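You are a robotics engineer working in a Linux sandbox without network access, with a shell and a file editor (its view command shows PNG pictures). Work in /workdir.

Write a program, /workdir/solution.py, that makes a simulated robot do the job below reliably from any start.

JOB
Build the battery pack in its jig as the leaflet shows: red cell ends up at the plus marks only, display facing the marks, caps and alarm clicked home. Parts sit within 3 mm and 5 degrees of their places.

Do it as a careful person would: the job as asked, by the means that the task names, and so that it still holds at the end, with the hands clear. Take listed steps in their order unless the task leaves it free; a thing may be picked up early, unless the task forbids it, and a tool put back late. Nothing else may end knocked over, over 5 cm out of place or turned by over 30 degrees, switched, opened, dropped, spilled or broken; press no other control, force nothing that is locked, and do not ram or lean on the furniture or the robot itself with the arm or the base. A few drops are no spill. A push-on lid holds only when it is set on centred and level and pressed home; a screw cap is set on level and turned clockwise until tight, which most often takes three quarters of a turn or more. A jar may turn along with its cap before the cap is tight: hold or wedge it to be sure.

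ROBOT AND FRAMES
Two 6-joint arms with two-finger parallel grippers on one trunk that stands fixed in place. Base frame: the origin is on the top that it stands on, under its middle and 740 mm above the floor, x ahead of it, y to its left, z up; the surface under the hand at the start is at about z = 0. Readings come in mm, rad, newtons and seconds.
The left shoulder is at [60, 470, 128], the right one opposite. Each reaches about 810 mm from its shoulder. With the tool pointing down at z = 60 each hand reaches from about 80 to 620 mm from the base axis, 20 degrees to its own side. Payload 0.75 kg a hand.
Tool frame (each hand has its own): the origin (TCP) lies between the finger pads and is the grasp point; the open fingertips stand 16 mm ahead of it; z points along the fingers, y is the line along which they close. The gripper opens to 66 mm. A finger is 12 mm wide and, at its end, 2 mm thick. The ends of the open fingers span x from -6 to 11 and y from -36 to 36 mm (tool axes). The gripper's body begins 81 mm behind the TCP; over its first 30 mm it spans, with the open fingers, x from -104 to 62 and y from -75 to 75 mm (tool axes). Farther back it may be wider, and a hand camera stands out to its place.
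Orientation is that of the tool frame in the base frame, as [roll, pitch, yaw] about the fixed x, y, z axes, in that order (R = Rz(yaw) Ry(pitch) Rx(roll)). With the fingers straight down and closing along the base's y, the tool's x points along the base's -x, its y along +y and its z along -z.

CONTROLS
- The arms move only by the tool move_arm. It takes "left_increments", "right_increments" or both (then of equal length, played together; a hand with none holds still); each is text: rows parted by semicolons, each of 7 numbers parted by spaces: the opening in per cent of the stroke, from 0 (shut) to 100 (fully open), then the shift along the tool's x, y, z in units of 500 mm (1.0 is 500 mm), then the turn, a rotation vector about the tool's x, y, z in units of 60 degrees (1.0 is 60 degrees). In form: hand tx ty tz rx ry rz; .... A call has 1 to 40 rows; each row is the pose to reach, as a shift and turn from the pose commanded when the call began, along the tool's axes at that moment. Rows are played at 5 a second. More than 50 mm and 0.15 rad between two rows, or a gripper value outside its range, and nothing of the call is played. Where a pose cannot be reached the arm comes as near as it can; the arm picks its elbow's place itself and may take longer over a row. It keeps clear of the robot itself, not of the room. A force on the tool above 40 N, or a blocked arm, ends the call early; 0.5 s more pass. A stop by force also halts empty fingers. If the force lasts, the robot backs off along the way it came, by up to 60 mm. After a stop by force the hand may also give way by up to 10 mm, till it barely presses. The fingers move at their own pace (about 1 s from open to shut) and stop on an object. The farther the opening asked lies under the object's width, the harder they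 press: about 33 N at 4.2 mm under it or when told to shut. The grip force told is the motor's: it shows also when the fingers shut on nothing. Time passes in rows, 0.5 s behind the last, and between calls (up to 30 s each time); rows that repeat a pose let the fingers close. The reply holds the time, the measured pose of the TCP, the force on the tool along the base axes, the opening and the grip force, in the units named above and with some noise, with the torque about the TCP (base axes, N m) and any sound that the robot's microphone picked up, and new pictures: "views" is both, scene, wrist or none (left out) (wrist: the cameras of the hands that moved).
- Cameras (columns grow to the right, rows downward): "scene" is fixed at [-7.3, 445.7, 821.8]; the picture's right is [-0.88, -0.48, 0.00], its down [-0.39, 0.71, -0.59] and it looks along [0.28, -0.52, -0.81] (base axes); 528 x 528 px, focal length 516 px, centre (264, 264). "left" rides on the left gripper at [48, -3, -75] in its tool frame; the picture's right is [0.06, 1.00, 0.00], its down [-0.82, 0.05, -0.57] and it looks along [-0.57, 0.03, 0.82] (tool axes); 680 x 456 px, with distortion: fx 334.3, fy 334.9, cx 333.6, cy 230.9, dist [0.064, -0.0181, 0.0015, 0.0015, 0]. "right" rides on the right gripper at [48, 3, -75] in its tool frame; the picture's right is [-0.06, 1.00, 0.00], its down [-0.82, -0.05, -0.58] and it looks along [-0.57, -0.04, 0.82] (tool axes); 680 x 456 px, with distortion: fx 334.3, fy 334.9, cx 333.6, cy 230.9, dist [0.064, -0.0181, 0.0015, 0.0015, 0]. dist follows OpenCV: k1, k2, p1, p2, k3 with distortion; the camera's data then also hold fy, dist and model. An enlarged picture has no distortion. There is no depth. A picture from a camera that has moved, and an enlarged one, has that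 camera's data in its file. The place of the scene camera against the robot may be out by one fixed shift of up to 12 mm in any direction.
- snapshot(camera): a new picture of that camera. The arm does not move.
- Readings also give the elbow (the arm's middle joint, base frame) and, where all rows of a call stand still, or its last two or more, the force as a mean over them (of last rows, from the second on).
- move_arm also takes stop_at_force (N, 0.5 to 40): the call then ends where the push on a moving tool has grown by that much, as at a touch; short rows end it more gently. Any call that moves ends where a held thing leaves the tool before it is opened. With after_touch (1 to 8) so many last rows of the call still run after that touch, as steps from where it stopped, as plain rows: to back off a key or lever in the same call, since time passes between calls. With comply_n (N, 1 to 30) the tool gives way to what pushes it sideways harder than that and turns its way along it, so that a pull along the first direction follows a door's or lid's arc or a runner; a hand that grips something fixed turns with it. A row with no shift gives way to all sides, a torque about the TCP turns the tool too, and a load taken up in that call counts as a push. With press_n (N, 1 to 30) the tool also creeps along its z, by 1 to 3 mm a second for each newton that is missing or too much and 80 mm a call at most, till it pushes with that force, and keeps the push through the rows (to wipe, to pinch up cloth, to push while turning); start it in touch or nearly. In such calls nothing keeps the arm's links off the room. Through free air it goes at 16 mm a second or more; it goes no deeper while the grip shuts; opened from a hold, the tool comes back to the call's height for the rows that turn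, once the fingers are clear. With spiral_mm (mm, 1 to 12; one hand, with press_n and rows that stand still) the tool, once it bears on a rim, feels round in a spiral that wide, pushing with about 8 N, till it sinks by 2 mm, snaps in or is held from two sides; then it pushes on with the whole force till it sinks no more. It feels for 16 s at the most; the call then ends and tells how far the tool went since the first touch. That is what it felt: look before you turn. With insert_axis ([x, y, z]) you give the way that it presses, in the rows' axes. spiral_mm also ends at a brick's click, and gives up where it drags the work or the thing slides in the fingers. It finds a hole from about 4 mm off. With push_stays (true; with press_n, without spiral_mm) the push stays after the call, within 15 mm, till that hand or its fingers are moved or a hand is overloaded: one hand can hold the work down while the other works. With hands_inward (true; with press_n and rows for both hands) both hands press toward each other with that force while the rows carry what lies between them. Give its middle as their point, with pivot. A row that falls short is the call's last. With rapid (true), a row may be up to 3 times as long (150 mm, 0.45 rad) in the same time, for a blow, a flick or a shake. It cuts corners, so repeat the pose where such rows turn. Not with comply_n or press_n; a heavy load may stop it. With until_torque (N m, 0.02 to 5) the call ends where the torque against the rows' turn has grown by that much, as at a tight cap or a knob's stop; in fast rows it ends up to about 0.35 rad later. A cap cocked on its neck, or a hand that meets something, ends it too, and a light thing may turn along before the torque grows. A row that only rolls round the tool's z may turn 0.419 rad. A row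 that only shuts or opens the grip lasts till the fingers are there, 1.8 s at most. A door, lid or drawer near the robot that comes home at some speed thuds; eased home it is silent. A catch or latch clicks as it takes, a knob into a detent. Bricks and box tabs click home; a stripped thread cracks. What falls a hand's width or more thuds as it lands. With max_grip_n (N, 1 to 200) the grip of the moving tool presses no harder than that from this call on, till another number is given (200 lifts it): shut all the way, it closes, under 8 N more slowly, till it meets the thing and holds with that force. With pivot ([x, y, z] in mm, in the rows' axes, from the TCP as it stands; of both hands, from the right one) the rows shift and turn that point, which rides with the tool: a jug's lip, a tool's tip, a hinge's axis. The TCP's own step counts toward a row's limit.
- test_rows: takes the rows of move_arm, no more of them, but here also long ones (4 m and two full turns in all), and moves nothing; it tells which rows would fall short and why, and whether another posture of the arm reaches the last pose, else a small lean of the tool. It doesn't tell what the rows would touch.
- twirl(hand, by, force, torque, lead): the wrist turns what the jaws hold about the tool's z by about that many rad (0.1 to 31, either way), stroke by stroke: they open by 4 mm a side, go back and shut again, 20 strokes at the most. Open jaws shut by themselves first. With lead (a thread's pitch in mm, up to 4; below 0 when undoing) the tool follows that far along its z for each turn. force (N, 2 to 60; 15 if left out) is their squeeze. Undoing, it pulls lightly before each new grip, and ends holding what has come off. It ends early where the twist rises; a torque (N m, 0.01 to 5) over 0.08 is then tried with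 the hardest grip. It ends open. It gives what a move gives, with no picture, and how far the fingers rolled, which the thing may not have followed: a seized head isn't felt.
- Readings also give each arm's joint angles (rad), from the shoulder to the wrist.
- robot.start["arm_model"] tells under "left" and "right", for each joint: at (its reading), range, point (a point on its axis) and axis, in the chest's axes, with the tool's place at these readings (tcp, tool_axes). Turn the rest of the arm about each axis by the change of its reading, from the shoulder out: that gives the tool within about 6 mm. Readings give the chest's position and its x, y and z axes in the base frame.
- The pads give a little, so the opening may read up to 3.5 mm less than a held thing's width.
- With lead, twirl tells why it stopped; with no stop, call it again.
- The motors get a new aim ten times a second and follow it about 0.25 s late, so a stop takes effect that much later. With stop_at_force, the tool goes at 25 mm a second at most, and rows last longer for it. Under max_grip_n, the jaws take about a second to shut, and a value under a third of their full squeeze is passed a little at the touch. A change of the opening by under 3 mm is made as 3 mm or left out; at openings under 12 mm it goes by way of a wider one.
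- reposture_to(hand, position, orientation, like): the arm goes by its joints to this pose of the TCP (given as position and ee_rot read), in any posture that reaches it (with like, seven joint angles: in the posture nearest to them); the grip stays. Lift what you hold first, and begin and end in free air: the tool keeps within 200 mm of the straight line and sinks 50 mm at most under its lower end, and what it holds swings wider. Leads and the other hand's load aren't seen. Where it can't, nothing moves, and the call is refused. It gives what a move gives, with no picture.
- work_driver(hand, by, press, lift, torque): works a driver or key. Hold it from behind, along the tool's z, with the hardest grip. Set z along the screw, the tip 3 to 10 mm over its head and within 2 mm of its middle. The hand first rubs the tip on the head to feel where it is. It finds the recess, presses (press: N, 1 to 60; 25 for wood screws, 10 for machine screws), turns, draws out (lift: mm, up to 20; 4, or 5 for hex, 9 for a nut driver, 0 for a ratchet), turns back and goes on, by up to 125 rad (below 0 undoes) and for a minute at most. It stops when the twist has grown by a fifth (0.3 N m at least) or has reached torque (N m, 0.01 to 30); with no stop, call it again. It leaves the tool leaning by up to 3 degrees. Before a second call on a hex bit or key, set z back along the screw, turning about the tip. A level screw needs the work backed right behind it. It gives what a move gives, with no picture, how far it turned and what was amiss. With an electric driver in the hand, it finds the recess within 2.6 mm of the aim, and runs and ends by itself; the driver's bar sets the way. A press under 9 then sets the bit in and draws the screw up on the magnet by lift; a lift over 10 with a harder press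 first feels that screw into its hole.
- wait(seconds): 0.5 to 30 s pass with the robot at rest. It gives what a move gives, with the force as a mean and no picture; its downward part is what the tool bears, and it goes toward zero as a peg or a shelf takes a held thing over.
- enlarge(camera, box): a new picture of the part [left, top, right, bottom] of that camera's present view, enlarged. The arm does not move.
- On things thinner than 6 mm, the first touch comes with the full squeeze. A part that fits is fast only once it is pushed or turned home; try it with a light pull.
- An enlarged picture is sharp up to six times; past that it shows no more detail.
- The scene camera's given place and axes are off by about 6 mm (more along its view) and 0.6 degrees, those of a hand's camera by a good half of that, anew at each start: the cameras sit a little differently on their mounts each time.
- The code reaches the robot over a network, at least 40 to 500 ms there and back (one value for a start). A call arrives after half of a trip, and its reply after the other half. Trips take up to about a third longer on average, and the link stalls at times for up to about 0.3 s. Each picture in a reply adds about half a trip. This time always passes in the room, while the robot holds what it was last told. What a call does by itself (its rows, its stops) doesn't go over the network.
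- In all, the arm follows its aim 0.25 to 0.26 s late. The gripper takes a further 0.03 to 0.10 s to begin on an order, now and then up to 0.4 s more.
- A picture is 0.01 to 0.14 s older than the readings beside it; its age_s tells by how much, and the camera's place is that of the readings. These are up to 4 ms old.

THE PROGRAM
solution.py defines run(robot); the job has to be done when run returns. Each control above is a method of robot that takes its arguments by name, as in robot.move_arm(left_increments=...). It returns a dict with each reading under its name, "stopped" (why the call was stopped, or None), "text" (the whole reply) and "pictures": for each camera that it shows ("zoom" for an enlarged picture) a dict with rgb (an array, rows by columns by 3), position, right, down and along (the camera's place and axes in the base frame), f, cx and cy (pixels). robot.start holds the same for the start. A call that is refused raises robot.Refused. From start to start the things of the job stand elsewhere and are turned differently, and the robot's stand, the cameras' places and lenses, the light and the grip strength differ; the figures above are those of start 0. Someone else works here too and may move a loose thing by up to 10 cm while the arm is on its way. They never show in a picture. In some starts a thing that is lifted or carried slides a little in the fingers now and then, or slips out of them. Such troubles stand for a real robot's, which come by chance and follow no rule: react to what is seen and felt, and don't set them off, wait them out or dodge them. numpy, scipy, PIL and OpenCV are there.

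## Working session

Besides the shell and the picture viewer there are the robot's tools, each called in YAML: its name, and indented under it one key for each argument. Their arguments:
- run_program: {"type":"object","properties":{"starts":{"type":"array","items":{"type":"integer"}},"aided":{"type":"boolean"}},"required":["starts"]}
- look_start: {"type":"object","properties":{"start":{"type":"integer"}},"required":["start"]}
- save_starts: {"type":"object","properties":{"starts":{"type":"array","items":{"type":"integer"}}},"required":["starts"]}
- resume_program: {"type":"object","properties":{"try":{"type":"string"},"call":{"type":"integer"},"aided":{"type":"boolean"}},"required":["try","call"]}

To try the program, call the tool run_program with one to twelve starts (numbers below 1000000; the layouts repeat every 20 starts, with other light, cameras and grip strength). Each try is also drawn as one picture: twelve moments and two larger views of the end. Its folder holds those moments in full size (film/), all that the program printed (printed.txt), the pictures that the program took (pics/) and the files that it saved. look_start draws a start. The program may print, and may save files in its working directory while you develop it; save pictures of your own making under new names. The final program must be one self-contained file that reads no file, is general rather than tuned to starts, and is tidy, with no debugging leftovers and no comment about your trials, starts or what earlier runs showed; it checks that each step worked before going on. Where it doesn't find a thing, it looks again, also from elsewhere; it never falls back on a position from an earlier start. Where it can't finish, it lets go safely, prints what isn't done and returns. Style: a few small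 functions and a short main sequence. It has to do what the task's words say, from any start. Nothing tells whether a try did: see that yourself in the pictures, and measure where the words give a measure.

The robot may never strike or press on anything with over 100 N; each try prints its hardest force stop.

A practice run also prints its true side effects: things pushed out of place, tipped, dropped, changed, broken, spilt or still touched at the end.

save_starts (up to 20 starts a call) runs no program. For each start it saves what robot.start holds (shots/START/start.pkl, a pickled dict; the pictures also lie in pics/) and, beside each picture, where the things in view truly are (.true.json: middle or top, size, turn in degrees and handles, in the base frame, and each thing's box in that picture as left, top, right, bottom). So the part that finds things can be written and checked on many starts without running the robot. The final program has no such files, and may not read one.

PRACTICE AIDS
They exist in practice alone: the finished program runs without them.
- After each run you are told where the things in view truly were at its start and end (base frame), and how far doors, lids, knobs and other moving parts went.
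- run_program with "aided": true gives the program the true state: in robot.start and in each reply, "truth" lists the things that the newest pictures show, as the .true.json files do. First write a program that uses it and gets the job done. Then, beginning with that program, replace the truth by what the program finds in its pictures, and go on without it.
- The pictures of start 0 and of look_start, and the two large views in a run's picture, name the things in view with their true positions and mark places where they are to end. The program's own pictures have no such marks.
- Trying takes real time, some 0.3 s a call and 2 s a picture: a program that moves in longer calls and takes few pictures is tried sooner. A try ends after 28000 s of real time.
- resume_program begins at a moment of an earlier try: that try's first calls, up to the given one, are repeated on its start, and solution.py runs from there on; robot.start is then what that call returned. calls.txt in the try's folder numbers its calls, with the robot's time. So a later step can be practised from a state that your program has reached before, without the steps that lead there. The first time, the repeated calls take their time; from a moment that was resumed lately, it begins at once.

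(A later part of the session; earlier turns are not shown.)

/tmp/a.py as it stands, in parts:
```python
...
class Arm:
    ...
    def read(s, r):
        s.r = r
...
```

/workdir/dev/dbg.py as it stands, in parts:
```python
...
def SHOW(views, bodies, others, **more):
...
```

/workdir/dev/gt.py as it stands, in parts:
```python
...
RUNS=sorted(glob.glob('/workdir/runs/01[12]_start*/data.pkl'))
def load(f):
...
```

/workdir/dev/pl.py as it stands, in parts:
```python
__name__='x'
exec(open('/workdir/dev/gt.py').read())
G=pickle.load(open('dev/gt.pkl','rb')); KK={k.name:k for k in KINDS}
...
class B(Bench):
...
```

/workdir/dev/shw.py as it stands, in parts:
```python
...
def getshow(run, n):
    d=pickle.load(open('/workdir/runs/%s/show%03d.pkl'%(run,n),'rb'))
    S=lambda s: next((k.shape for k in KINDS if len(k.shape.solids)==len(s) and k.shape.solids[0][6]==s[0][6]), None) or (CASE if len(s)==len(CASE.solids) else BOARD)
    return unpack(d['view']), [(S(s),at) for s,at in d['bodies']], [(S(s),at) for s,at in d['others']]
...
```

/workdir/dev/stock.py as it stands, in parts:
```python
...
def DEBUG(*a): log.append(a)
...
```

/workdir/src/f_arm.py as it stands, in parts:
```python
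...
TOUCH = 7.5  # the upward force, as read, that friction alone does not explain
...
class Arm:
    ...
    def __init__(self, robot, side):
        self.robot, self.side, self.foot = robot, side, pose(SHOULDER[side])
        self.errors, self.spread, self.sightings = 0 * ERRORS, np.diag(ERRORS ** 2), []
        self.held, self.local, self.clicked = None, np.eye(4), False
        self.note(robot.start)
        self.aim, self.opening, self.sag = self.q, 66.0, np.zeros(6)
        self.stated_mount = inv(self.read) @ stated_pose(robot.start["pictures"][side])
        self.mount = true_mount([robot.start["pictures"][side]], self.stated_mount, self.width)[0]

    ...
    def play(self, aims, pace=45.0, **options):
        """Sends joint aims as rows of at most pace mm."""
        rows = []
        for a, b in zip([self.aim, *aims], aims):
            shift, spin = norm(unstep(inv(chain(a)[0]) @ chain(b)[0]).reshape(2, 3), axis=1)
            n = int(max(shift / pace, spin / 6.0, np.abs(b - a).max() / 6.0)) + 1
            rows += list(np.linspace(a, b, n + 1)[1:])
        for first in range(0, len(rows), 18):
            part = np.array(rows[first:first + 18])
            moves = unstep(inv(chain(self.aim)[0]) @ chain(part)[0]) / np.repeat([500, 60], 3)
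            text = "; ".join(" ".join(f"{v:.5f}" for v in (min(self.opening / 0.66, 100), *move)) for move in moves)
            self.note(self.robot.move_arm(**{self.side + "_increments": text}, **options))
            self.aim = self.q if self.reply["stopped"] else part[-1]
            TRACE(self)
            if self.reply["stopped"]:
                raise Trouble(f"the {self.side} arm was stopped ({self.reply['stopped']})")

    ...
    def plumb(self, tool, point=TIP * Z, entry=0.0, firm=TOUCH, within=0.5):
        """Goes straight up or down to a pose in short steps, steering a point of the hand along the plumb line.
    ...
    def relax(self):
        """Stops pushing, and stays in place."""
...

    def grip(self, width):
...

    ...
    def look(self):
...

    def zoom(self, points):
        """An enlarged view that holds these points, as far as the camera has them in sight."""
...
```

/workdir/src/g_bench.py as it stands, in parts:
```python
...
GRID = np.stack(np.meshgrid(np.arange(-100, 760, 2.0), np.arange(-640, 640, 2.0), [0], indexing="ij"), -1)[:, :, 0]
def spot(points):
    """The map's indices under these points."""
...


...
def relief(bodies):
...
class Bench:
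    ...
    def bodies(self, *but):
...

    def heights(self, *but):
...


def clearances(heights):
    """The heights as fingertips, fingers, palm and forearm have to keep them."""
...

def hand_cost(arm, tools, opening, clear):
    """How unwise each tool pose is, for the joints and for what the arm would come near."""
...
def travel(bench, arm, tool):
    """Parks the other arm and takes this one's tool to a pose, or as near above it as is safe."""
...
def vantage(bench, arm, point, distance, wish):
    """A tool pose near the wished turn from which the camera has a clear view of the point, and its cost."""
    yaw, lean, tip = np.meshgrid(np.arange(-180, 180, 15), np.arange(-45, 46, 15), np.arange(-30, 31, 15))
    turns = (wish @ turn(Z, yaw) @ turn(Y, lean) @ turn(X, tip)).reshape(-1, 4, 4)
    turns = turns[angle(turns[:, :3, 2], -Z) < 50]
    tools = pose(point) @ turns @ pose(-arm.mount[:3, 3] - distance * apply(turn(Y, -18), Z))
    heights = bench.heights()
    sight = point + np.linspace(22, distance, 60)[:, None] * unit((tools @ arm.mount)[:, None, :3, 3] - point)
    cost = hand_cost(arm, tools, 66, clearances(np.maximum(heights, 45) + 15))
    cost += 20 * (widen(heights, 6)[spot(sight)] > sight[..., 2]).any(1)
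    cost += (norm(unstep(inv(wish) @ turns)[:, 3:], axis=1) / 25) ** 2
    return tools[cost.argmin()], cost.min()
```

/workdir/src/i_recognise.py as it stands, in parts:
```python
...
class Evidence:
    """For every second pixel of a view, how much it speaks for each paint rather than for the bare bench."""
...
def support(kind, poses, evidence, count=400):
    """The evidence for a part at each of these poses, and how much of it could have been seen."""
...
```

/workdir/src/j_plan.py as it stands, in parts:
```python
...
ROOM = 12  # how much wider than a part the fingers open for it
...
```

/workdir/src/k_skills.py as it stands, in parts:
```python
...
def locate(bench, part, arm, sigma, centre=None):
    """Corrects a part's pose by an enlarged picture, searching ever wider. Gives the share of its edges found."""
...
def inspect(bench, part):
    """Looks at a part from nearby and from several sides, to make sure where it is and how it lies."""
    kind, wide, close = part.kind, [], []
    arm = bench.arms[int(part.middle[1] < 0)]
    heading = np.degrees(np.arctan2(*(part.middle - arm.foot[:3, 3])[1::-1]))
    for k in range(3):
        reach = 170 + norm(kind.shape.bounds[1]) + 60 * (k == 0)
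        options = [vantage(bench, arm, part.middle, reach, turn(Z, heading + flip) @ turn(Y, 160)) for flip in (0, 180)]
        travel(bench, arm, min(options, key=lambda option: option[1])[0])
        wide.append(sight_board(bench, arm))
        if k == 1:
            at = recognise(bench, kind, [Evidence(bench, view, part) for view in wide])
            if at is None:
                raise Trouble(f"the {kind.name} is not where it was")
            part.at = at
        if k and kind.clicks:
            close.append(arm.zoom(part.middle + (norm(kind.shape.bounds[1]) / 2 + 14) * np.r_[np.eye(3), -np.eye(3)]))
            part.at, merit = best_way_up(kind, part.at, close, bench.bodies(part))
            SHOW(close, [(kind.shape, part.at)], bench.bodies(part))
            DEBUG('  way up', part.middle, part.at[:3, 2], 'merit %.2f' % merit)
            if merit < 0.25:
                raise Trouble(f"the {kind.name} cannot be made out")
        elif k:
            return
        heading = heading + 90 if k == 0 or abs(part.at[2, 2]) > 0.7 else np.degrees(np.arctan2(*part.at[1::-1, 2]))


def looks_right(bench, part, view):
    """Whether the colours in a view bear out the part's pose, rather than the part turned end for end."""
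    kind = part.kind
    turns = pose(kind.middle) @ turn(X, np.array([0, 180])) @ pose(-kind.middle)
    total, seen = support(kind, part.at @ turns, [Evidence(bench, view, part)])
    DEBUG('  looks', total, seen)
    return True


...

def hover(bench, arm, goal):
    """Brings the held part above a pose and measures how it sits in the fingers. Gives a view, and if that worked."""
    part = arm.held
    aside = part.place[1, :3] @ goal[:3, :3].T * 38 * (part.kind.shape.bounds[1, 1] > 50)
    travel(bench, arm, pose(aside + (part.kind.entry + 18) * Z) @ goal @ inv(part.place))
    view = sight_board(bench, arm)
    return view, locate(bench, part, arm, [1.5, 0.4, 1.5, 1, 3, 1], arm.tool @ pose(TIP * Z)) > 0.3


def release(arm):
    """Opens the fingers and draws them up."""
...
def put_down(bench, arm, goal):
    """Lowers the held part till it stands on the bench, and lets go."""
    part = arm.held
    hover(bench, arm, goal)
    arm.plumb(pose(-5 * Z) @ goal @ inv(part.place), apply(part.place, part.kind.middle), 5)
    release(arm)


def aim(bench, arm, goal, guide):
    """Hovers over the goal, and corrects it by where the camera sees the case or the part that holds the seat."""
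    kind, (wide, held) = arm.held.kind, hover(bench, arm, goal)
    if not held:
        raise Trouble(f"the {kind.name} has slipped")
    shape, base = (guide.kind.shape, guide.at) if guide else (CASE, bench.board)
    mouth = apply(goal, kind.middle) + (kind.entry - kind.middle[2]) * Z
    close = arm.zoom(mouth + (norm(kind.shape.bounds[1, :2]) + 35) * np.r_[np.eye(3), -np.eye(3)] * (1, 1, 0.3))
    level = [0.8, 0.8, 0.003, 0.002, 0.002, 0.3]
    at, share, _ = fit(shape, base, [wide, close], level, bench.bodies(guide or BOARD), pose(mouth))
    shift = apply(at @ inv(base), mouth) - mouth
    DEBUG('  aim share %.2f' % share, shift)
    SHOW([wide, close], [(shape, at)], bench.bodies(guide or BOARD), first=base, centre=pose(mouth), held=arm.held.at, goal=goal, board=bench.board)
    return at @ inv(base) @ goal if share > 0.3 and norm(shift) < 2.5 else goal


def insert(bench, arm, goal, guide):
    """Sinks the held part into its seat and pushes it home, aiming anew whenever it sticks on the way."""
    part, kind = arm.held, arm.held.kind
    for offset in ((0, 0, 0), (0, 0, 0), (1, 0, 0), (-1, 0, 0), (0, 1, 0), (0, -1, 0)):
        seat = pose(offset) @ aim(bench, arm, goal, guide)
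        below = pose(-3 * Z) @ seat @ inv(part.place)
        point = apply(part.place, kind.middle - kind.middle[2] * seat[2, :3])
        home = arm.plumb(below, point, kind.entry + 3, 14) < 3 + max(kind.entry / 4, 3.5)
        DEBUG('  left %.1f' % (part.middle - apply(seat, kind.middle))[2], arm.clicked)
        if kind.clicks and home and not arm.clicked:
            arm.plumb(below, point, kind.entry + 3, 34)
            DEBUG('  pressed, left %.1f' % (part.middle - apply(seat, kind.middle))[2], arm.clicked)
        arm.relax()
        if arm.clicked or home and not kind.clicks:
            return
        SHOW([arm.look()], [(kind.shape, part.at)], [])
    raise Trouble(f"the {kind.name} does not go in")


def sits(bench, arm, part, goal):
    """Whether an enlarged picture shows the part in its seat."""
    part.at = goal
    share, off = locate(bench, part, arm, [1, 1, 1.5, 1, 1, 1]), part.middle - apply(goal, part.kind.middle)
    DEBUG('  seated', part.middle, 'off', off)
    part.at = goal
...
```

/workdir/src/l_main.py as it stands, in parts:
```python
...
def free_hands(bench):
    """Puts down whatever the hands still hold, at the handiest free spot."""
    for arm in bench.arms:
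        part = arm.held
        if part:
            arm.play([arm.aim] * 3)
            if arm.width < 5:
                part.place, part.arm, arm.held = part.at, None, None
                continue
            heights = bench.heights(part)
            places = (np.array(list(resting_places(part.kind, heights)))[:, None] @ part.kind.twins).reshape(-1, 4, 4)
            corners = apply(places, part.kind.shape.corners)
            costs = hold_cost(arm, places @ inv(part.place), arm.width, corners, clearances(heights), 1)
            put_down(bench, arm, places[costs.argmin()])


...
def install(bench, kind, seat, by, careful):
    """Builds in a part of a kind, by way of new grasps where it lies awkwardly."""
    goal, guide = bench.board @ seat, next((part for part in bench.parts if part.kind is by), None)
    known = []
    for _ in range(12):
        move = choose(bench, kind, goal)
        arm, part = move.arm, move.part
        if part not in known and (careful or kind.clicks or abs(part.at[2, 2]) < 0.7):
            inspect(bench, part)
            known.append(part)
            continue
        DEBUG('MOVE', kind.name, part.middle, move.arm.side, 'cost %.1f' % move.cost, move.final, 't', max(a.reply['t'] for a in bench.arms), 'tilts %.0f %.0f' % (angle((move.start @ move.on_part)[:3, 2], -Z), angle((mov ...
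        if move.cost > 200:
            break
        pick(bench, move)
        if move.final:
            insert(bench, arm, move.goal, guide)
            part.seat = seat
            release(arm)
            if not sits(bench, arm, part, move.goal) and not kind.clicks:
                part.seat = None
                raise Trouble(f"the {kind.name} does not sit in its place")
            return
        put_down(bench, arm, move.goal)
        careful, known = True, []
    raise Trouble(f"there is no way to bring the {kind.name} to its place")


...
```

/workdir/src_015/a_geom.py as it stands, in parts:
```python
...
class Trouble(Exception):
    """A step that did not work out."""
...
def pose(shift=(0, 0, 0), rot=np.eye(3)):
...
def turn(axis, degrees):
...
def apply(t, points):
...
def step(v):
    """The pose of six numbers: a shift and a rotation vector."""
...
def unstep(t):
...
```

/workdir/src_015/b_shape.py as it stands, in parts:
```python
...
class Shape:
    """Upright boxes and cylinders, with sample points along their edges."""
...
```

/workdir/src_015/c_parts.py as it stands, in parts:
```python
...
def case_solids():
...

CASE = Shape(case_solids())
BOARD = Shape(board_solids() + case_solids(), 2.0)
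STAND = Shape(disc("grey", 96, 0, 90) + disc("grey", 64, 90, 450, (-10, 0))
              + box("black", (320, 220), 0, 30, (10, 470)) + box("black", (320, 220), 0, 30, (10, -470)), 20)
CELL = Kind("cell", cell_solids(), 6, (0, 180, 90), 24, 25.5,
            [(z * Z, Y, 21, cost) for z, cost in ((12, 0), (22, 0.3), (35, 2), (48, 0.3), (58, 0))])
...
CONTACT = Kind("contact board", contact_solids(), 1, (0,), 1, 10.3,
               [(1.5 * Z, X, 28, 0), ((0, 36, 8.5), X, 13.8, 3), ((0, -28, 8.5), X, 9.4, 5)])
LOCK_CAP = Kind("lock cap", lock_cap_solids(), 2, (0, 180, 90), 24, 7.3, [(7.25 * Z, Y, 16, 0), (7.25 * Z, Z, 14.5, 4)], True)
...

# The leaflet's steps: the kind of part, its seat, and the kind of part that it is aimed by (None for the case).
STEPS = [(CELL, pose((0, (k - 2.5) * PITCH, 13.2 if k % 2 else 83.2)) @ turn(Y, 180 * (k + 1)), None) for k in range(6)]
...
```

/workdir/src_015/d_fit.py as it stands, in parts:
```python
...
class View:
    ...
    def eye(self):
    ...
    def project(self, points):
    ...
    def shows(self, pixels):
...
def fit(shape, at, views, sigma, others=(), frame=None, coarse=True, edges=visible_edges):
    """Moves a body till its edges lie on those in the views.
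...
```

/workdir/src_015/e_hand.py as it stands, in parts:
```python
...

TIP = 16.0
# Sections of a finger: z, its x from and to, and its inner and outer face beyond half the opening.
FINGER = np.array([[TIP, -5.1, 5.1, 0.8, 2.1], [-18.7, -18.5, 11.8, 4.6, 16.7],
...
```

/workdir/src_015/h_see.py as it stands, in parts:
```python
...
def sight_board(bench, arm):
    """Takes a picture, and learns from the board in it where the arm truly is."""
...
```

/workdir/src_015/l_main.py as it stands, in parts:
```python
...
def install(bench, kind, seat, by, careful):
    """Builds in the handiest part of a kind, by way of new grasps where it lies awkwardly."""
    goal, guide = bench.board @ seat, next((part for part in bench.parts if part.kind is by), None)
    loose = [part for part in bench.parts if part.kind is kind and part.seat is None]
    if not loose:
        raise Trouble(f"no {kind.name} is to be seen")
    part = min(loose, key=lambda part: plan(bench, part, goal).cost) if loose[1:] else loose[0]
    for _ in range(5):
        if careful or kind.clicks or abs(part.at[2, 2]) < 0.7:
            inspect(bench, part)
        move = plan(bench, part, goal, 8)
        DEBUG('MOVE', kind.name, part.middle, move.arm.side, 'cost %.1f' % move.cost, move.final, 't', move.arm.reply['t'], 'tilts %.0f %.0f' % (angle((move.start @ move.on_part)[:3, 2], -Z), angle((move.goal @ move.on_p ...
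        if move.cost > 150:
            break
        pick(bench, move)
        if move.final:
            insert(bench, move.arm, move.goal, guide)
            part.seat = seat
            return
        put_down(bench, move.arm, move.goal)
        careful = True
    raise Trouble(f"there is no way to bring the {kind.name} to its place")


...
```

View /tmp/m.png

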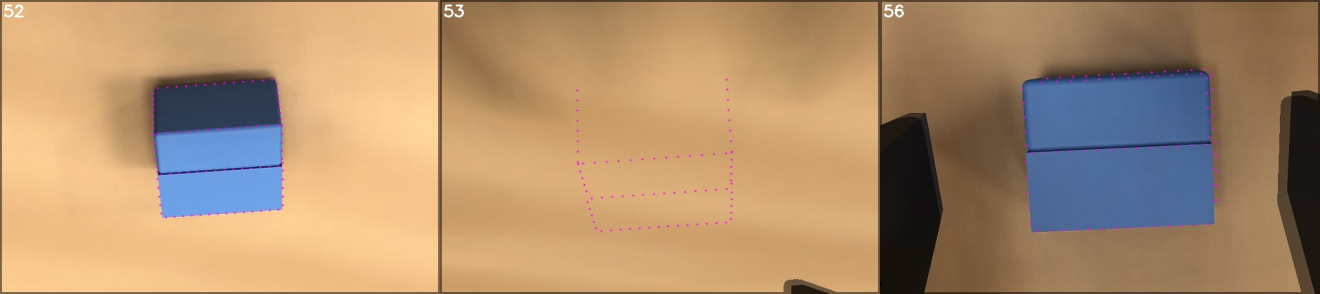

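```bash
cd /workdir && python - <<'E'
def sub(f, a, b):
    s = open('/workdir/' + f).read(); assert s.count(a) == 1, (f, a, s.count(a)); open('/workdir/' + f, 'w').write(s.replace(a, b))
def cut(f, a, b, new):
    s = open('/workdir/' + f).read(); i = s.index(a); j = s.index(b, i) if b else len(s); open('/workdir/' + f, 'w').write(s[:i] + new + s[j:])
f = 'src/k_skills.py'
sub(f, "for view in wide])\n", "for view in wide], part.middle)\n")
sub(f, "    arm = bench.arms[int(part.middle[1] < 0)]\n", "    arm = bench.arms[int(part.middle[1] < 0)]\n    arm.opening = OPEN\n")
cut(f, 'def looks_right', 'def hover', '''def wrong_way_up(bench, part, view):
    """Whether the colours in a view speak for a cell being turned end for end."""
    if part.kind is not CELL:
        return False
    turns = pose(CELL.middle) @ turn(X, np.array([0, 180])) @ pose(-CELL.middle)
    as_is, turned = support(CELL, part.at @ turns, [Evidence(bench, view, part)])[0]
    DEBUG('  looks %.2f %.2f' % (as_is, turned))
    return turned > as_is


def pick(bench, move, slack):
    """Takes hold of a part, unless it turns out to lie more than slack mm from where the plan has it."""
    arm, part, name, corners = move.arm, move.part, move.part.kind.name, move.part.kind.shape.corners
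    part.at, tool = move.start, move.start @ move.on_part
    above = max(apply(part.at, corners)[:, 2].max() - apply(tool, TIP * Z)[2], 8) + 18
    arm.opening = move.width + ROOM
    travel(bench, arm, pose(above * Z) @ tool)
    view = sight_board(bench, arm)
    if arm.tool[2, 3] > tool[2, 3] + above + 12:
        arm.plumb(pose(above * Z) @ tool, within=4)
        arm.play([arm.aim])
    if locate(bench, part, arm, [2.5, 2.5, 1.5, 2, 2, 3]) < 0.35 or wrong_way_up(bench, part, view):
        raise Trouble(f"the {name} is not where it was")
    if np.abs(apply(part.at - move.start, corners)).max() > slack:
        return False
    if arm.plumb(part.at @ move.on_part) > 3:
        raise Trouble(f"the fingers cannot get at the {name}")
    if arm.force[2] > TOUCH:
        arm.relax()
    arm.grip(0)
    DEBUG('  gripped %.1f of %.1f' % (arm.width, move.width), unstep(inv(arm.tool) @ part.at @ move.on_part))
    if abs(arm.width - move.width + 1.5) > 3:
        arm.grip(move.width + ROOM)
        raise Trouble(f"the fingers missed the {name}")
    off = unstep(inv(arm.tool) @ part.at @ move.on_part)
    arm.held, part.arm, part.place = part, arm, step(off * (1, 0, 1, 0, 1, 0)) @ inv(move.on_part)
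    return True


''')
cut(f, 'def aim', None, '''def aim(bench, arm, goal, guide):
    """Hovers over the goal, and corrects it by where the camera sees the part that holds the seat, if one does."""
    kind, (wide, held) = arm.held.kind, hover(bench, arm, goal)
    if not held:
        raise Trouble(f"the {kind.name} has slipped")
    if guide is None:
        return goal
    mouth = goal[:3, 3] + kind.entry * Z
    close = arm.zoom(mouth + 65 * np.r_[np.eye(3), -np.eye(3)] * (1, 1, 0.3))
    level = [0.8, 0.8, 0.003, 0.002, 0.002, 0.3]
    at, share, _ = fit(guide.kind.shape, guide.at, [wide, close], level, bench.bodies(guide), pose(mouth))
    seen = at @ inv(guide.at) @ goal
    DEBUG('  aim share %.2f' % share, seen[:3, 3] - goal[:3, 3])
    SHOW([wide, close], [(guide.kind.shape, at)], bench.bodies(guide), first=guide.at, centre=pose(mouth), held=arm.held.at, goal=goal, board=bench.board)
    return seen if share > 0.3 and norm(seen[:3, 3] - goal[:3, 3]) < 3 else goal


def insert(bench, arm, goal, guide):
    """Sinks the held part into its seat, aiming anew whenever it sticks on the way, and pushes a push fit home."""
    part, kind = arm.held, arm.held.kind
    for offset in 1.5 * np.array([0 * X, 0 * X, X, -X, Y, -Y]):
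        seat = pose(offset) @ aim(bench, arm, goal, guide)
        below = pose(-3 * Z) @ seat @ inv(part.place)
        point = apply(part.place, kind.middle - kind.middle[2] * seat[2, :3])
        sunk = arm.plumb(below, point, kind.entry + 3, 14) < 3 + max(kind.entry / 4, 3.5)
        DEBUG('  left %.1f' % (part.middle - apply(seat, kind.middle))[2], arm.clicked)
        if kind.clicks and sunk and not arm.clicked:
            arm.plumb(below, point, kind.entry + 3, 24)
            DEBUG('  pressed, left %.1f' % (part.middle - apply(seat, kind.middle))[2], arm.clicked)
        if sunk or arm.clicked:
            return
        SHOW([arm.look()], [(kind.shape, part.at)], [])
        arm.relax()
    raise Trouble(f"the {kind.name} does not go in")


def press(bench, arm, part):
    """Pushes on top of a part with the shut fingertips. Gives whether it clicked home."""
    yaw, lean = np.meshgrid(np.arange(0, 360, 15), (180, 165, 195))
    tools = pose(part.middle + part.kind.middle) @ turn(Z, yaw.ravel()) @ turn(Y, lean.ravel()) @ pose(-TIP * Z)
    tool = tools[np.argmin(hand_cost(arm, tools, 0, clearances(bench.heights(part))) + 3 * (lean.ravel() != 180))]
    travel(bench, arm, pose(30 * Z) @ tool)
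    sight_board(bench, arm)
    arm.grip(0)
    arm.plumb(pose(-4 * Z) @ tool, entry=6, firm=27)
    arm.relax()
    clicked = arm.clicked
    DEBUG('  pressed from above', apply(arm.tool, TIP * Z) - apply(tool, TIP * Z), clicked)
    arm.plumb(pose(35 * Z) @ arm.tool, within=4)
    return clicked


def sits(bench, arm, part):
    """Whether an enlarged picture shows the part where it should be."""
    goal, middle = part.at, part.middle
    share, off = locate(bench, part, arm, [1, 1, 1.5, 1, 1, 1]), part.middle - middle
    DEBUG('  seated', part.middle, 'off', off)
    part.at = goal
    return share > 0.3 and norm(off) < 4


def build_in(bench, move, seat, guide):
    """Puts the held part into its seat, lets go, and makes sure that it is home."""
    arm, part = move.arm, move.part
    insert(bench, arm, move.goal, guide)
    arm.relax()
    part.seat = seat if arm.clicked else None
    release(arm)
    part.at = move.goal
    if part.seat is None and not (press if part.kind.clicks else sits)(bench, arm, part):
        raise Trouble(f"the {part.kind.name} is not home")
    part.seat = seat
''')
sub(f, "    part = arm.held\n    arm.relax()\n    part.place", "    part = arm.held\n    part.place")
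sub(f, "apply(part.place, part.kind.middle), 5)\n    release(arm)", "apply(part.place, part.kind.middle), 5)\n    arm.relax()\n    release(arm)")
f = 'src/l_main.py'
sub(f, "    for _ in range(12):", "    for slack in range(4, 32, 2):")
cut(f, "        pick(bench, move)\n", "        put_down(bench, arm, move.goal)", '''        if not pick(bench, move, slack):
            continue
        if move.final:
            return build_in(bench, move, seat, guide)
''')
sub(f, "        arm, part = move.arm, move.part\n", "        part = move.part\n")
sub(f, "put_down(bench, arm, move.goal)", "put_down(bench, move.arm, move.goal)")
sub('src/c_parts.py', "CASE = Shape(case_solids())\n", "")
sub('src/c_parts.py', "(None for the case)", "(None for the board)")
sub('src/c_parts.py', "[(1.5 * Z, X, 28, 0), ((0, 36, 8.5), X, 13.8, 3), ((0, -28, 8.5), X, 9.4, 5)]", "[(0.5 * Z, X, 28, 0), ((0, 36, 8.5), X, 13.8, 3), ((0, -28, 8.5), X, 9.4, 5)]")
sub('src/e_hand.py', "TIP = 16.0\n", "TIP, OPEN = 16.0, 66.0\n")
sub('src/f_arm.py', "self.q, 66.0, np.zeros(6)", "self.q, OPEN, np.zeros(6)")
sub('src/f_arm.py', "min(self.opening / 0.66, 100)", "min(100 * self.opening / OPEN, 100)")
sub('src/g_bench.py', "hand_cost(arm, tools, 66,", "hand_cost(arm, tools, OPEN,")
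sub('dev/shw.py', "(CASE if len(s)==len(CASE.solids) else BOARD)", "BOARD")
E
cat > /tmp/cov2.py <<'E'
import sys; sys.argv=['x']
exec(open('/workdir/dev/pl.py').read())
d=load(RUNS[0]); bench=B(d); bench.clutter=relief([(STAND,np.eye(4))]); bench.board=pose((282,-25,0))
P=GRID[60:270:8,130:490:8].reshape(-1,3)+15*Z
P=P[(bench.clutter[spot(P)]==0)]
def seen(arm,x,y,yaw,lean,base):
    side=np.sign(arm.foot[1,3]); point=apply(bench.board,BOARD.mid[0])+(x,side*y,0)
    tool,c=vantage(bench,arm,point,330,turn(Z,side*yaw)@turn(Y,180+lean))
    v=base; v.pose=tool@arm.mount
    mat=apply(bench.board,np.array([s[:3] for s in BOARD.solids]))
    return v.shows(v.project(P))&(apply(inv(v.pose),P)[:,2]>50)&(norm(P-v.eye,axis=1)<520), c, v.shows(v.project(mat)).mean()
base=[d['survey'][0],d['survey'][5]]
L=[(-10,90,0,0),(-50,60,-70,-15),(-110,90,-160,0),(-150,130,-20,10),(-50,190,70,0)]
n=sum(seen(a,*l,b)[0].astype(int) for l in L for a,b in zip(bench.arms,base))
cand=[(x,y,yaw,0) for x in (-230,-160,-20) for y in (150,240) for yaw in range(-180,180,45)]
S={l:[seen(a,*l,b) for a,b in zip(bench.arms,base)] for l in cand}
for k in range(3):
    print('hist',np.bincount(n)[:5])
    sc={l:np.sum(0.45**(n+s[0][0]+s[1][0])) for l,s in S.items() if max(s[0][1],s[1][1])<4 and min(s[0][2],s[1][2])>0.15}
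    top=sorted(sc,key=sc.get)[:3]; print([(l,round(sc[l],1),round(S[l][1][1],1),round(S[l][1][2],2)) for l in top]); n=n+S[top[0]][0][0]+S[top[0]][1][0]
print('hist',np.bincount(n)[:5])
E
python /tmp/cov2.py
```

```text
hist [  3 144 207 225 160]
[((-20, 150, 135, 0), np.float64(72.5), np.float64(0.8), np.float64(0.47)), ((-230, 240, 0, 0), np.float64(73.0), np.float64(0.4), np.float64(0.22)), ((-20, 240, -180, 0), np.float64(75.0), np.float64(0.0), np.float64(0.48))]
hist [  0   3 200 184 225]
[((-230, 240, 0, 0), np.float64(37.4), np.float64(0.4), np.float64(0.22)), ((-20, 240, -180, 0), np.float64(38.8), np.float64(0.0), np.float64(0.48)), ((-160, 240, -90, 0), np.float64(39.3), np.float64(0.4), np.float64(0.81))]
hist [  0   1  20 200 203]
[((-160, 240, -90, 0), np.float64(20.2), np.float64(0.4), np.float64(0.81)), ((-160, 150, 45, 0), np.float64(20.6), np.float64(0.0), np.float64(0.47)), ((-230, 150, 45, 0), np.float64(21.3), np.float64(0.0), np.float64(0.28))]
hist [  0   0   7  51 205]
```

```bash
cd /workdir && wc -l src/*.py && cat src/a_geom.py src/b_shape.py src/c_parts.py
```

```text
   51 src/a_geom.py
  131 src/b_shape.py
  128 src/c_parts.py
  165 src/d_fit.py
   60 src/e_hand.py
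  212 src/f_arm.py
  111 src/g_bench.py
   81 src/h_see.py
  159 src/i_recognise.py
   89 src/j_plan.py
  188 src/k_skills.py
   88 src/l_main.py
 1463 total
from functools import lru_cache
from itertools import product

import cv2
import numpy as np
from numpy.linalg import inv, norm
from scipy.ndimage import gaussian_filter1d, maximum_filter1d
from scipy.spatial.transform import Rotation

X, Y, Z = np.eye(3)
RNG = np.random.default_rng(0)


class Trouble(Exception):
    """A step that did not work out."""


# ---------------------------------------------------------------- poses
# 4 x 4 matrices in mm, angles in degrees. These functions also take stacks of them.

def pose(shift=(0, 0, 0), rot=np.eye(3)):
    out = np.zeros(np.broadcast_shapes(np.shape(shift)[:-1], rot.shape[:-2]) + (4, 4))
    out[..., :3, :3], out[..., :3, 3], out[..., 3, 3] = rot, shift, 1
    return out


def turn(axis, degrees):
    v = np.radians(degrees)[..., None] * axis
    return pose(rot=Rotation.from_rotvec(v.reshape(-1, 3)).as_matrix().reshape(v.shape + (3,)))


def apply(t, points):
    return np.asarray(points, float) @ t[..., :3, :3].swapaxes(-1, -2) + (t[:3, 3] if t.ndim == 2 else t[..., None, :3, 3])


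def step(v):
    """The pose of six numbers: a shift and a rotation vector."""
    return pose(v[..., :3]) @ turn(v[..., 3:], 1.0)


def unstep(t):
    spin = Rotation.from_matrix(t[..., :3, :3].reshape(-1, 3, 3)).as_rotvec(degrees=True)
    return np.concatenate([t[..., :3, 3], spin.reshape(t.shape[:-2] + (3,))], -1)


def unit(v):
    return v / np.maximum(norm(v, axis=-1, keepdims=True), 1e-9)


def angle(a, b):
    return np.degrees(np.arccos(np.clip((unit(a) * unit(b)).sum(-1), -1, 1)))


# ---------------------------------------------------------------- shapes

PAINT = dict(wood=(202, 169, 134), mat=(112, 162, 137), black=(52, 52, 52), dark=(15, 15, 15),
             grey=(122, 122, 122), white=(215, 215, 210), silver=(198, 192, 186), teal=(50, 105, 108),
             red=(205, 68, 62), yellow=(190, 157, 46), pcb=(68, 148, 92), orange=(225, 125, 50),
             amber=(200, 145, 40), blue=(62, 108, 190))
HUE = {name: i for i, name in enumerate(PAINT)}


def tones(rgb):
    """Red against green, blue against green and brightness, all as logarithms."""
    logs = np.log(np.asarray(rgb, np.float32) + 20)
    return logs @ np.float32([[1, 0, 0.15], [-1, -1, 0.15], [0, 1, 0.15]])


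TONES = tones(list(PAINT.values()))


def box(paint, size, z0, z1, at=(0, 0), bevel=0.0):
    half = np.array(size) / 2
    return [(*(at - half), z0, *(at + half), z1, HUE[paint], 0, bevel)]


def disc(paint, width, z0, z1, at=(0, 0), bevel=0.0):
    return [box(paint, (width, width), z0, z1, at)[0][:7] + (1, bevel)]


def walls(paint, outer, inner, z0, z1, at=(0, 0)):
    (ox, oy), (ix, iy) = outer, inner
    return [solid for s in (-1, 1) for solid in
            box(paint, ((ox - ix) / 2, oy), z0, z1, (at[0] + s * (ox + ix) / 4, at[1]))
            + box(paint, (ix, (oy - iy) / 2), z0, z1, (at[0], at[1] + s * (oy + iy) / 4))]


class Shape:
    """Upright boxes and cylinders, with sample points along their edges."""

    def __init__(self, solids, spacing=1.5):
        table = np.array(solids, float)
        self.solids = solids
        self.lo, self.hi = table[:, :3], table[:, 3:6]
        self.paint, self.round, self.bevel = table[:, 6].astype(int), table[:, 7] > 0, table[:, 8]
        self.mid, self.half = (self.lo + self.hi) / 2, (self.hi - self.lo) / 2
        self.bounds = np.array([self.lo.min(0), self.hi.max(0)])
        self.corners = np.array(np.meshgrid(*self.bounds.T)).reshape(3, -1).T
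        self.spacing = spacing
        point, n1, n2, owner = (np.concatenate(c) for c in zip(*self.outline()))
        e = 0.01
        a, b, across = (self.gaps(point + e * i * n1 + e * j * n2) < 0 for i, j in ((1, -1), (-1, 1), (1, 1)))
        ridge = ~(a | b | across).any(1)
        seam = (a.any(1) ^ b.any(1)) & ~((a | b) & (self.paint == self.paint[owner, None])).any(1)
        real = ridge | seam
        self.edges = point[real], n1[real], n2[real], owner[real]

    def outline(self):
        for i, (mid, half) in enumerate(zip(self.mid, self.half)):
            def spread(length):
                n = int(np.clip(length / self.spacing, 1, 70))
                return (np.arange(n)[:, None] + 0.5) / n
            if self.round[i]:
                a = spread(max(2 * np.pi * half[0], 10 * self.spacing)) * 2 * np.pi
                out = np.cos(a) * X + np.sin(a) * Y
                lines = [(mid + out * half[0] + s * half[2] * Z, out, s * Z) for s in (-1, 1)]
            else:
                lines = [(mid + half * (a * u + b * v + (2 * spread(2 * half @ w) - 1) * w), a * u, b * v)
                         for u, v, w in ((X, Y, Z), (Y, Z, X), (Z, X, Y)) if half @ w > 0.6
                         for a in (-1, 1) for b in (-1, 1)]
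            for p, n1, n2 in lines:
                yield p, n1 + 0 * p, n2 + 0 * p, np.full(len(p), i)

    def gaps(self, points):
        """Distance from each point to each solid; below zero inside."""
        d = np.abs(points[:, None] - self.mid)
        q = d - self.half
        if self.round.any():
            q[:, self.round, 0] = np.hypot(d[:, self.round, 0], d[:, self.round, 1]) - self.half[self.round, 0]
            q[:, self.round, 1] = -1e3
        return np.linalg.norm(np.maximum(q, 0), axis=2) + np.minimum(q.max(2), 0)

    def skin(self, count):
        """Points spread over the outside, with their normals and paints."""
        points = RNG.uniform(self.bounds[0] - 0.5, self.bounds[1] + 0.5, (150 * count, 3))
        gaps = self.gaps(points)
        near = np.flatnonzero(np.abs(gaps.min(1) - 0.25) < 0.25)[:count]
        points, gaps = points[near], gaps[near]
        normals = unit(np.transpose([self.gaps(points + 0.01 * axis).min(1) - gaps.min(1) for axis in (X, Y, Z)]))
        return points - 0.5 * normals, normals, self.paint[gaps.argmin(1)]

    def cast(self, eye, rays):
        """How far along each ray the shape is met, and the paint there."""
        far, paint = np.full(len(rays), np.inf), np.zeros(len(rays), int)
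        per = 1 / np.where(np.abs(rays) < 1e-9, 1e-9, rays)
        a, b = (self.bounds[0] - eye) * per, (self.bounds[1] - eye) * per
        use = np.flatnonzero(np.minimum(a, b).max(1) <= np.maximum(a, b).min(1))
        if len(use):
            enter, leave = [], []
            for k in range(3):
                a, b = np.outer(per[use, k], self.lo[:, k] - eye[k]), np.outer(per[use, k], self.hi[:, k] - eye[k])
                enter.append(np.minimum(a, b))
                leave.append(np.maximum(a, b))
            if self.round.any():
                flat, to = rays[use, :2], self.mid[self.round, :2] - eye[:2]
                aa, bb = (flat ** 2).sum(1, keepdims=True) + 1e-12, flat @ to.T
                root = bb ** 2 - aa * ((to ** 2).sum(1) - self.half[self.round, 0] ** 2)
                reach = np.sign(root) * np.sqrt(np.abs(root))
                enter[0][:, self.round], leave[0][:, self.round] = (bb - reach) / aa, (bb + reach) / aa
            enter = np.maximum(np.maximum(enter[0], enter[1]), enter[2])
            enter[(enter > np.minimum(np.minimum(leave[0], leave[1]), leave[2])) | (enter < 0)] = np.inf
            far[use], paint[use] = enter.min(1), self.paint[enter.argmin(1)]
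        return far, paint

    def edges_from(self, eye):
        """Edge points as sharp corners and as they look rounded, and their directions, with the cylinders' flanks."""
        point, n1, n2, owner = self.edges
        ray, along = unit(point - eye), np.cross(n1, n2)
        facing = np.c_[(ray * n1).sum(1), (ray * n2).sum(1)] < 0
        side = unit(np.cross(along, ray))
        side *= np.sign((side * (n1 + n2)).sum(1, keepdims=True))
        side = np.where(facing.all(1, keepdims=True), unit(n1 + n2), side)
        points, alongs = [point], [along]
        for i in np.flatnonzero(self.round & (self.half[:, 2] > 1)):
            to = eye - self.mid[i]
            spread = np.arccos(min(1, self.half[i, 0] / np.hypot(to[0], to[1])))
            height = np.arange(self.lo[i, 2] + 1, self.hi[i, 2] - self.bevel[i] - 0.5, self.spacing)[:, None] * Z
            for a in np.arctan2(to[1], to[0]) + np.array([-spread, spread]):
                points.append(self.mid[i] * (1, 1, 0) + self.half[i, 0] * (np.cos(a) * X + np.sin(a) * Y) + height)
                alongs.append(Z + 0 * height)
        rounded = point + self.bevel[owner, None] * (side - n1 - n2)
        return np.concatenate(points), np.concatenate([rounded] + points[1:]), np.concatenate(alongs)


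# ---------------------------------------------------------------- the kit
# Every frame has its origin at the middle of the underside, y along the pack towards its
# plus end, and x pointing away from the marks.

BOARD_TOP, PITCH, PIN_Y = 9.2, 25.0, 83.5
ENDS = (1, -1)


def case_solids():
    s = walls("black", (28, 153.4), (22.6, 147.6), BOARD_TOP, 38.7) + box("black", (22.6, 147.6), BOARD_TOP, 13.2)
    for k in range(6):
        at = (-14.2, (2.5 - k) * PITCH)
        s += box("black", (22.6, 2.4), 13.2, 38.7, (0, at[1] + PITCH / 2)) if k else []
        s += box("white" if k % 2 else "red", (0.4, 10.2), 27.9, 31.1, at)
        s += [] if k % 2 else box("red", (0.4, 3.2), 24.4, 34.6, at)
    for end in ENDS:
        s += box("black", (28, 13.3), BOARD_TOP, 66.5, (0, 83.35 * end), 0.6)
        s += disc("silver", 4.8, 66.5, 94, (0, PIN_Y * end), 2.2)
    return s


def board_solids():
    """The project board with its jig, holders and rails."""
    s = box("mat", (255.7, 545.6), BOARD_TOP - 0.6, BOARD_TOP, (45, 0))
    s += walls("grey", (40.7, 193.1), (29.5, 181.5), BOARD_TOP, 19.7)
    s += walls("grey", (11.5, 27.3), (4.4, 19.7), BOARD_TOP, 16.2, (3.3, -189.9))
    for k in range(6):
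        s += walls("grey", (28.7, 28.7), (22.7, 22.7), BOARD_TOP, 22.8, (60 * (k // 3) - 17, 45 * (k % 3) + 142.2))
    for end in ENDS:
        s += box("grey", (104.8, 8), BOARD_TOP, 17.7, (111.1, 50 * end - 112), 0.6)
    return s


def cell_solids():
    return (disc("silver", 16.3, 0, 0.1) + disc("teal", 19.5, 0.1, 1.1) + disc("teal", 21.2, 1.1, 58.2)
            + disc("red", 21.2, 58.2, 69) + disc("red", 19.5, 69, 69.9) + disc("silver", 8.8, 69.9, 70))


def spacer_solids():
    s = walls("yellow", (28, 153), (22, 147), 0, 10)
    for k in range(-2, 3):
        s += box("yellow", (22, 3), 0, 10, (0, k * PITCH))
    for end in ENDS:
        s += box("yellow", (28, 14), 0, 16, (0, PIN_Y * end)) + disc("dark", 5.6, -0.02, 16.02, (0, PIN_Y * end))
    return s


def contact_solids():
    s = box("pcb", (28, 181), 0, 3) + walls("white", (9.4, 24.4), (4, 19), 3, 10, (0, -32))
    s += box("amber", (13.8, 22), 3, 9.8, (0, 40)) + box("amber", (8, 15.6), 9.8, 16.9, (0, 40))
    for k in range(-2, 3):
        s += box("silver", (4.2, 42.2), 3, 3.2, (-10.5 if k % 2 else 10.5, k * PITCH))
    return s + [solid for end in ENDS for solid in disc("dark", 5.8, -0.02, 3.02, (0, PIN_Y * end))]


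def lock_cap_solids():
    return disc("orange", 16, 0, 13) + disc("orange", 13, 13, 14.5) + disc("dark", 6, -0.02, 1)


def alarm_solids():
    s = box("black", (12.8, 38), 6, 30, bevel=1.0) + box("silver", (3.6, 18.4), 0, 6)
    s += box("red", (0.5, 30.3), 12.3, 26, (-6.65, 0))
    return s + [solid for end in ENDS for solid in disc("grey", 9, 30, 30.3, (0, 9.1 * end))]


def socket_cap_solids():
    return (box("blue", (13.4, 21), 0, 8.9) + box("blue", (13.2, 20.8), 8.9, 16.8, bevel=0.8)
            + box("dark", (10.5, 18), -0.02, 1))


class Kind:
    """A kind of part: its shape, the ways it can lie, and the ways it can be pinched.

    lies are its turns about y at rest. folds is in how many turns about z it looks the same.
    A pinch is (point, closing axis, width, cost). The part meets its seat entry mm above home.
    """

    def __init__(self, name, solids, count, lies, folds, entry, pinches, clicks=False):
        self.name, self.shape, self.count = name, Shape(solids), count
        self.pinches, self.entry, self.clicks = pinches, entry, clicks
        self.skin = self.shape.skin(400)
        self.twins = turn(Z, np.arange(folds) * 360 / folds)
        self.middle = self.shape.bounds[1, 2] / 2 * Z
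        turns = turn(Y, np.array(lies)) @ pose(-self.middle)
        self.rests = pose(-apply(turns, self.shape.corners)[..., 2].min(1)[:, None] * Z) @ turns


class Part:
    """One part. Its place is in the tool's frame while an arm holds it, and else in the base frame."""

    def __init__(self, kind, at):
        self.kind, self.place, self.arm, self.seat = kind, at, None, None

    @property
    def at(self):
        return self.arm.tool @ self.place if self.arm else self.place

    @at.setter
    def at(self, at):
        self.place = inv(self.arm.tool) @ at if self.arm else at

    @property
    def middle(self):
        return apply(self.at, self.kind.middle)


BOARD = Shape(board_solids() + case_solids(), 2.0)
STAND = Shape(disc("grey", 96, 0, 90) + disc("grey", 64, 90, 450, (-10, 0))
              + box("black", (320, 220), 0, 30, (10, 470)) + box("black", (320, 220), 0, 30, (10, -470)), 20)
CELL = Kind("cell", cell_solids(), 6, (0, 180, 90), 24, 25.5,
            [(z * Z, Y, 21, cost) for z, cost in ((12, 0), (22, 0.3), (35, 2), (48, 0.3), (58, 0))])
SPACER = Kind("spacer", spacer_solids(), 1, (0,), 2, 27.5, [((0, y, 6), X, 28, abs(y) / 12) for y in (0, -25, 25, -50, 50)])
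CONTACT = Kind("contact board", contact_solids(), 1, (0,), 1, 10.3,
               [(0.5 * Z, X, 28, 0), ((0, 36, 8.5), X, 13.8, 3), ((0, -28, 8.5), X, 9.4, 5)])
LOCK_CAP = Kind("lock cap", lock_cap_solids(), 2, (0, 180, 90), 24, 7.3, [(7.25 * Z, Y, 16, 0), (7.25 * Z, Z, 14.5, 4)], True)
ALARM = Kind("alarm", alarm_solids(), 1, (0, 90, -90, 180), 1, 6,
             [(21 * Z, X, 12.8, 0), (18 * Z, Z, 24, 6)] + [((x, 0, 19), Y, 38, 1 + abs(x)) for x in (0, -3, 3)], True)
SOCKET_CAP = Kind("socket cap", socket_cap_solids(), 1, (0, 90, 180), 2, 7,
                  [(9 * Z, X, 13.4, 0), (8.4 * Z, Z, 16.8, 5)] + [((x, 0, 9), Y, 21, abs(x)) for x in (0, -3, 3)], True)
KINDS = (CELL, SPACER, CONTACT, LOCK_CAP, ALARM, SOCKET_CAP)

# The leaflet's steps: the kind of part, its seat, and the kind of part that it is aimed by (None for the board).
STEPS = [(CELL, pose((0, (k - 2.5) * PITCH, 13.2 if k % 2 else 83.2)) @ turn(Y, 180 * (k + 1)), None) for k in range(6)]
STEPS += [(SPACER, pose(66.5 * Z), None), (CONTACT, pose(83.7 * Z), None)]
STEPS += [(LOCK_CAP, pose((0, PIN_Y * end, 86.7)), None) for end in ENDS]
STEPS += [(ALARM, pose((0, -32, 87.7)), CONTACT), (SOCKET_CAP, pose((0, 40, 93.5)), CONTACT)]
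```

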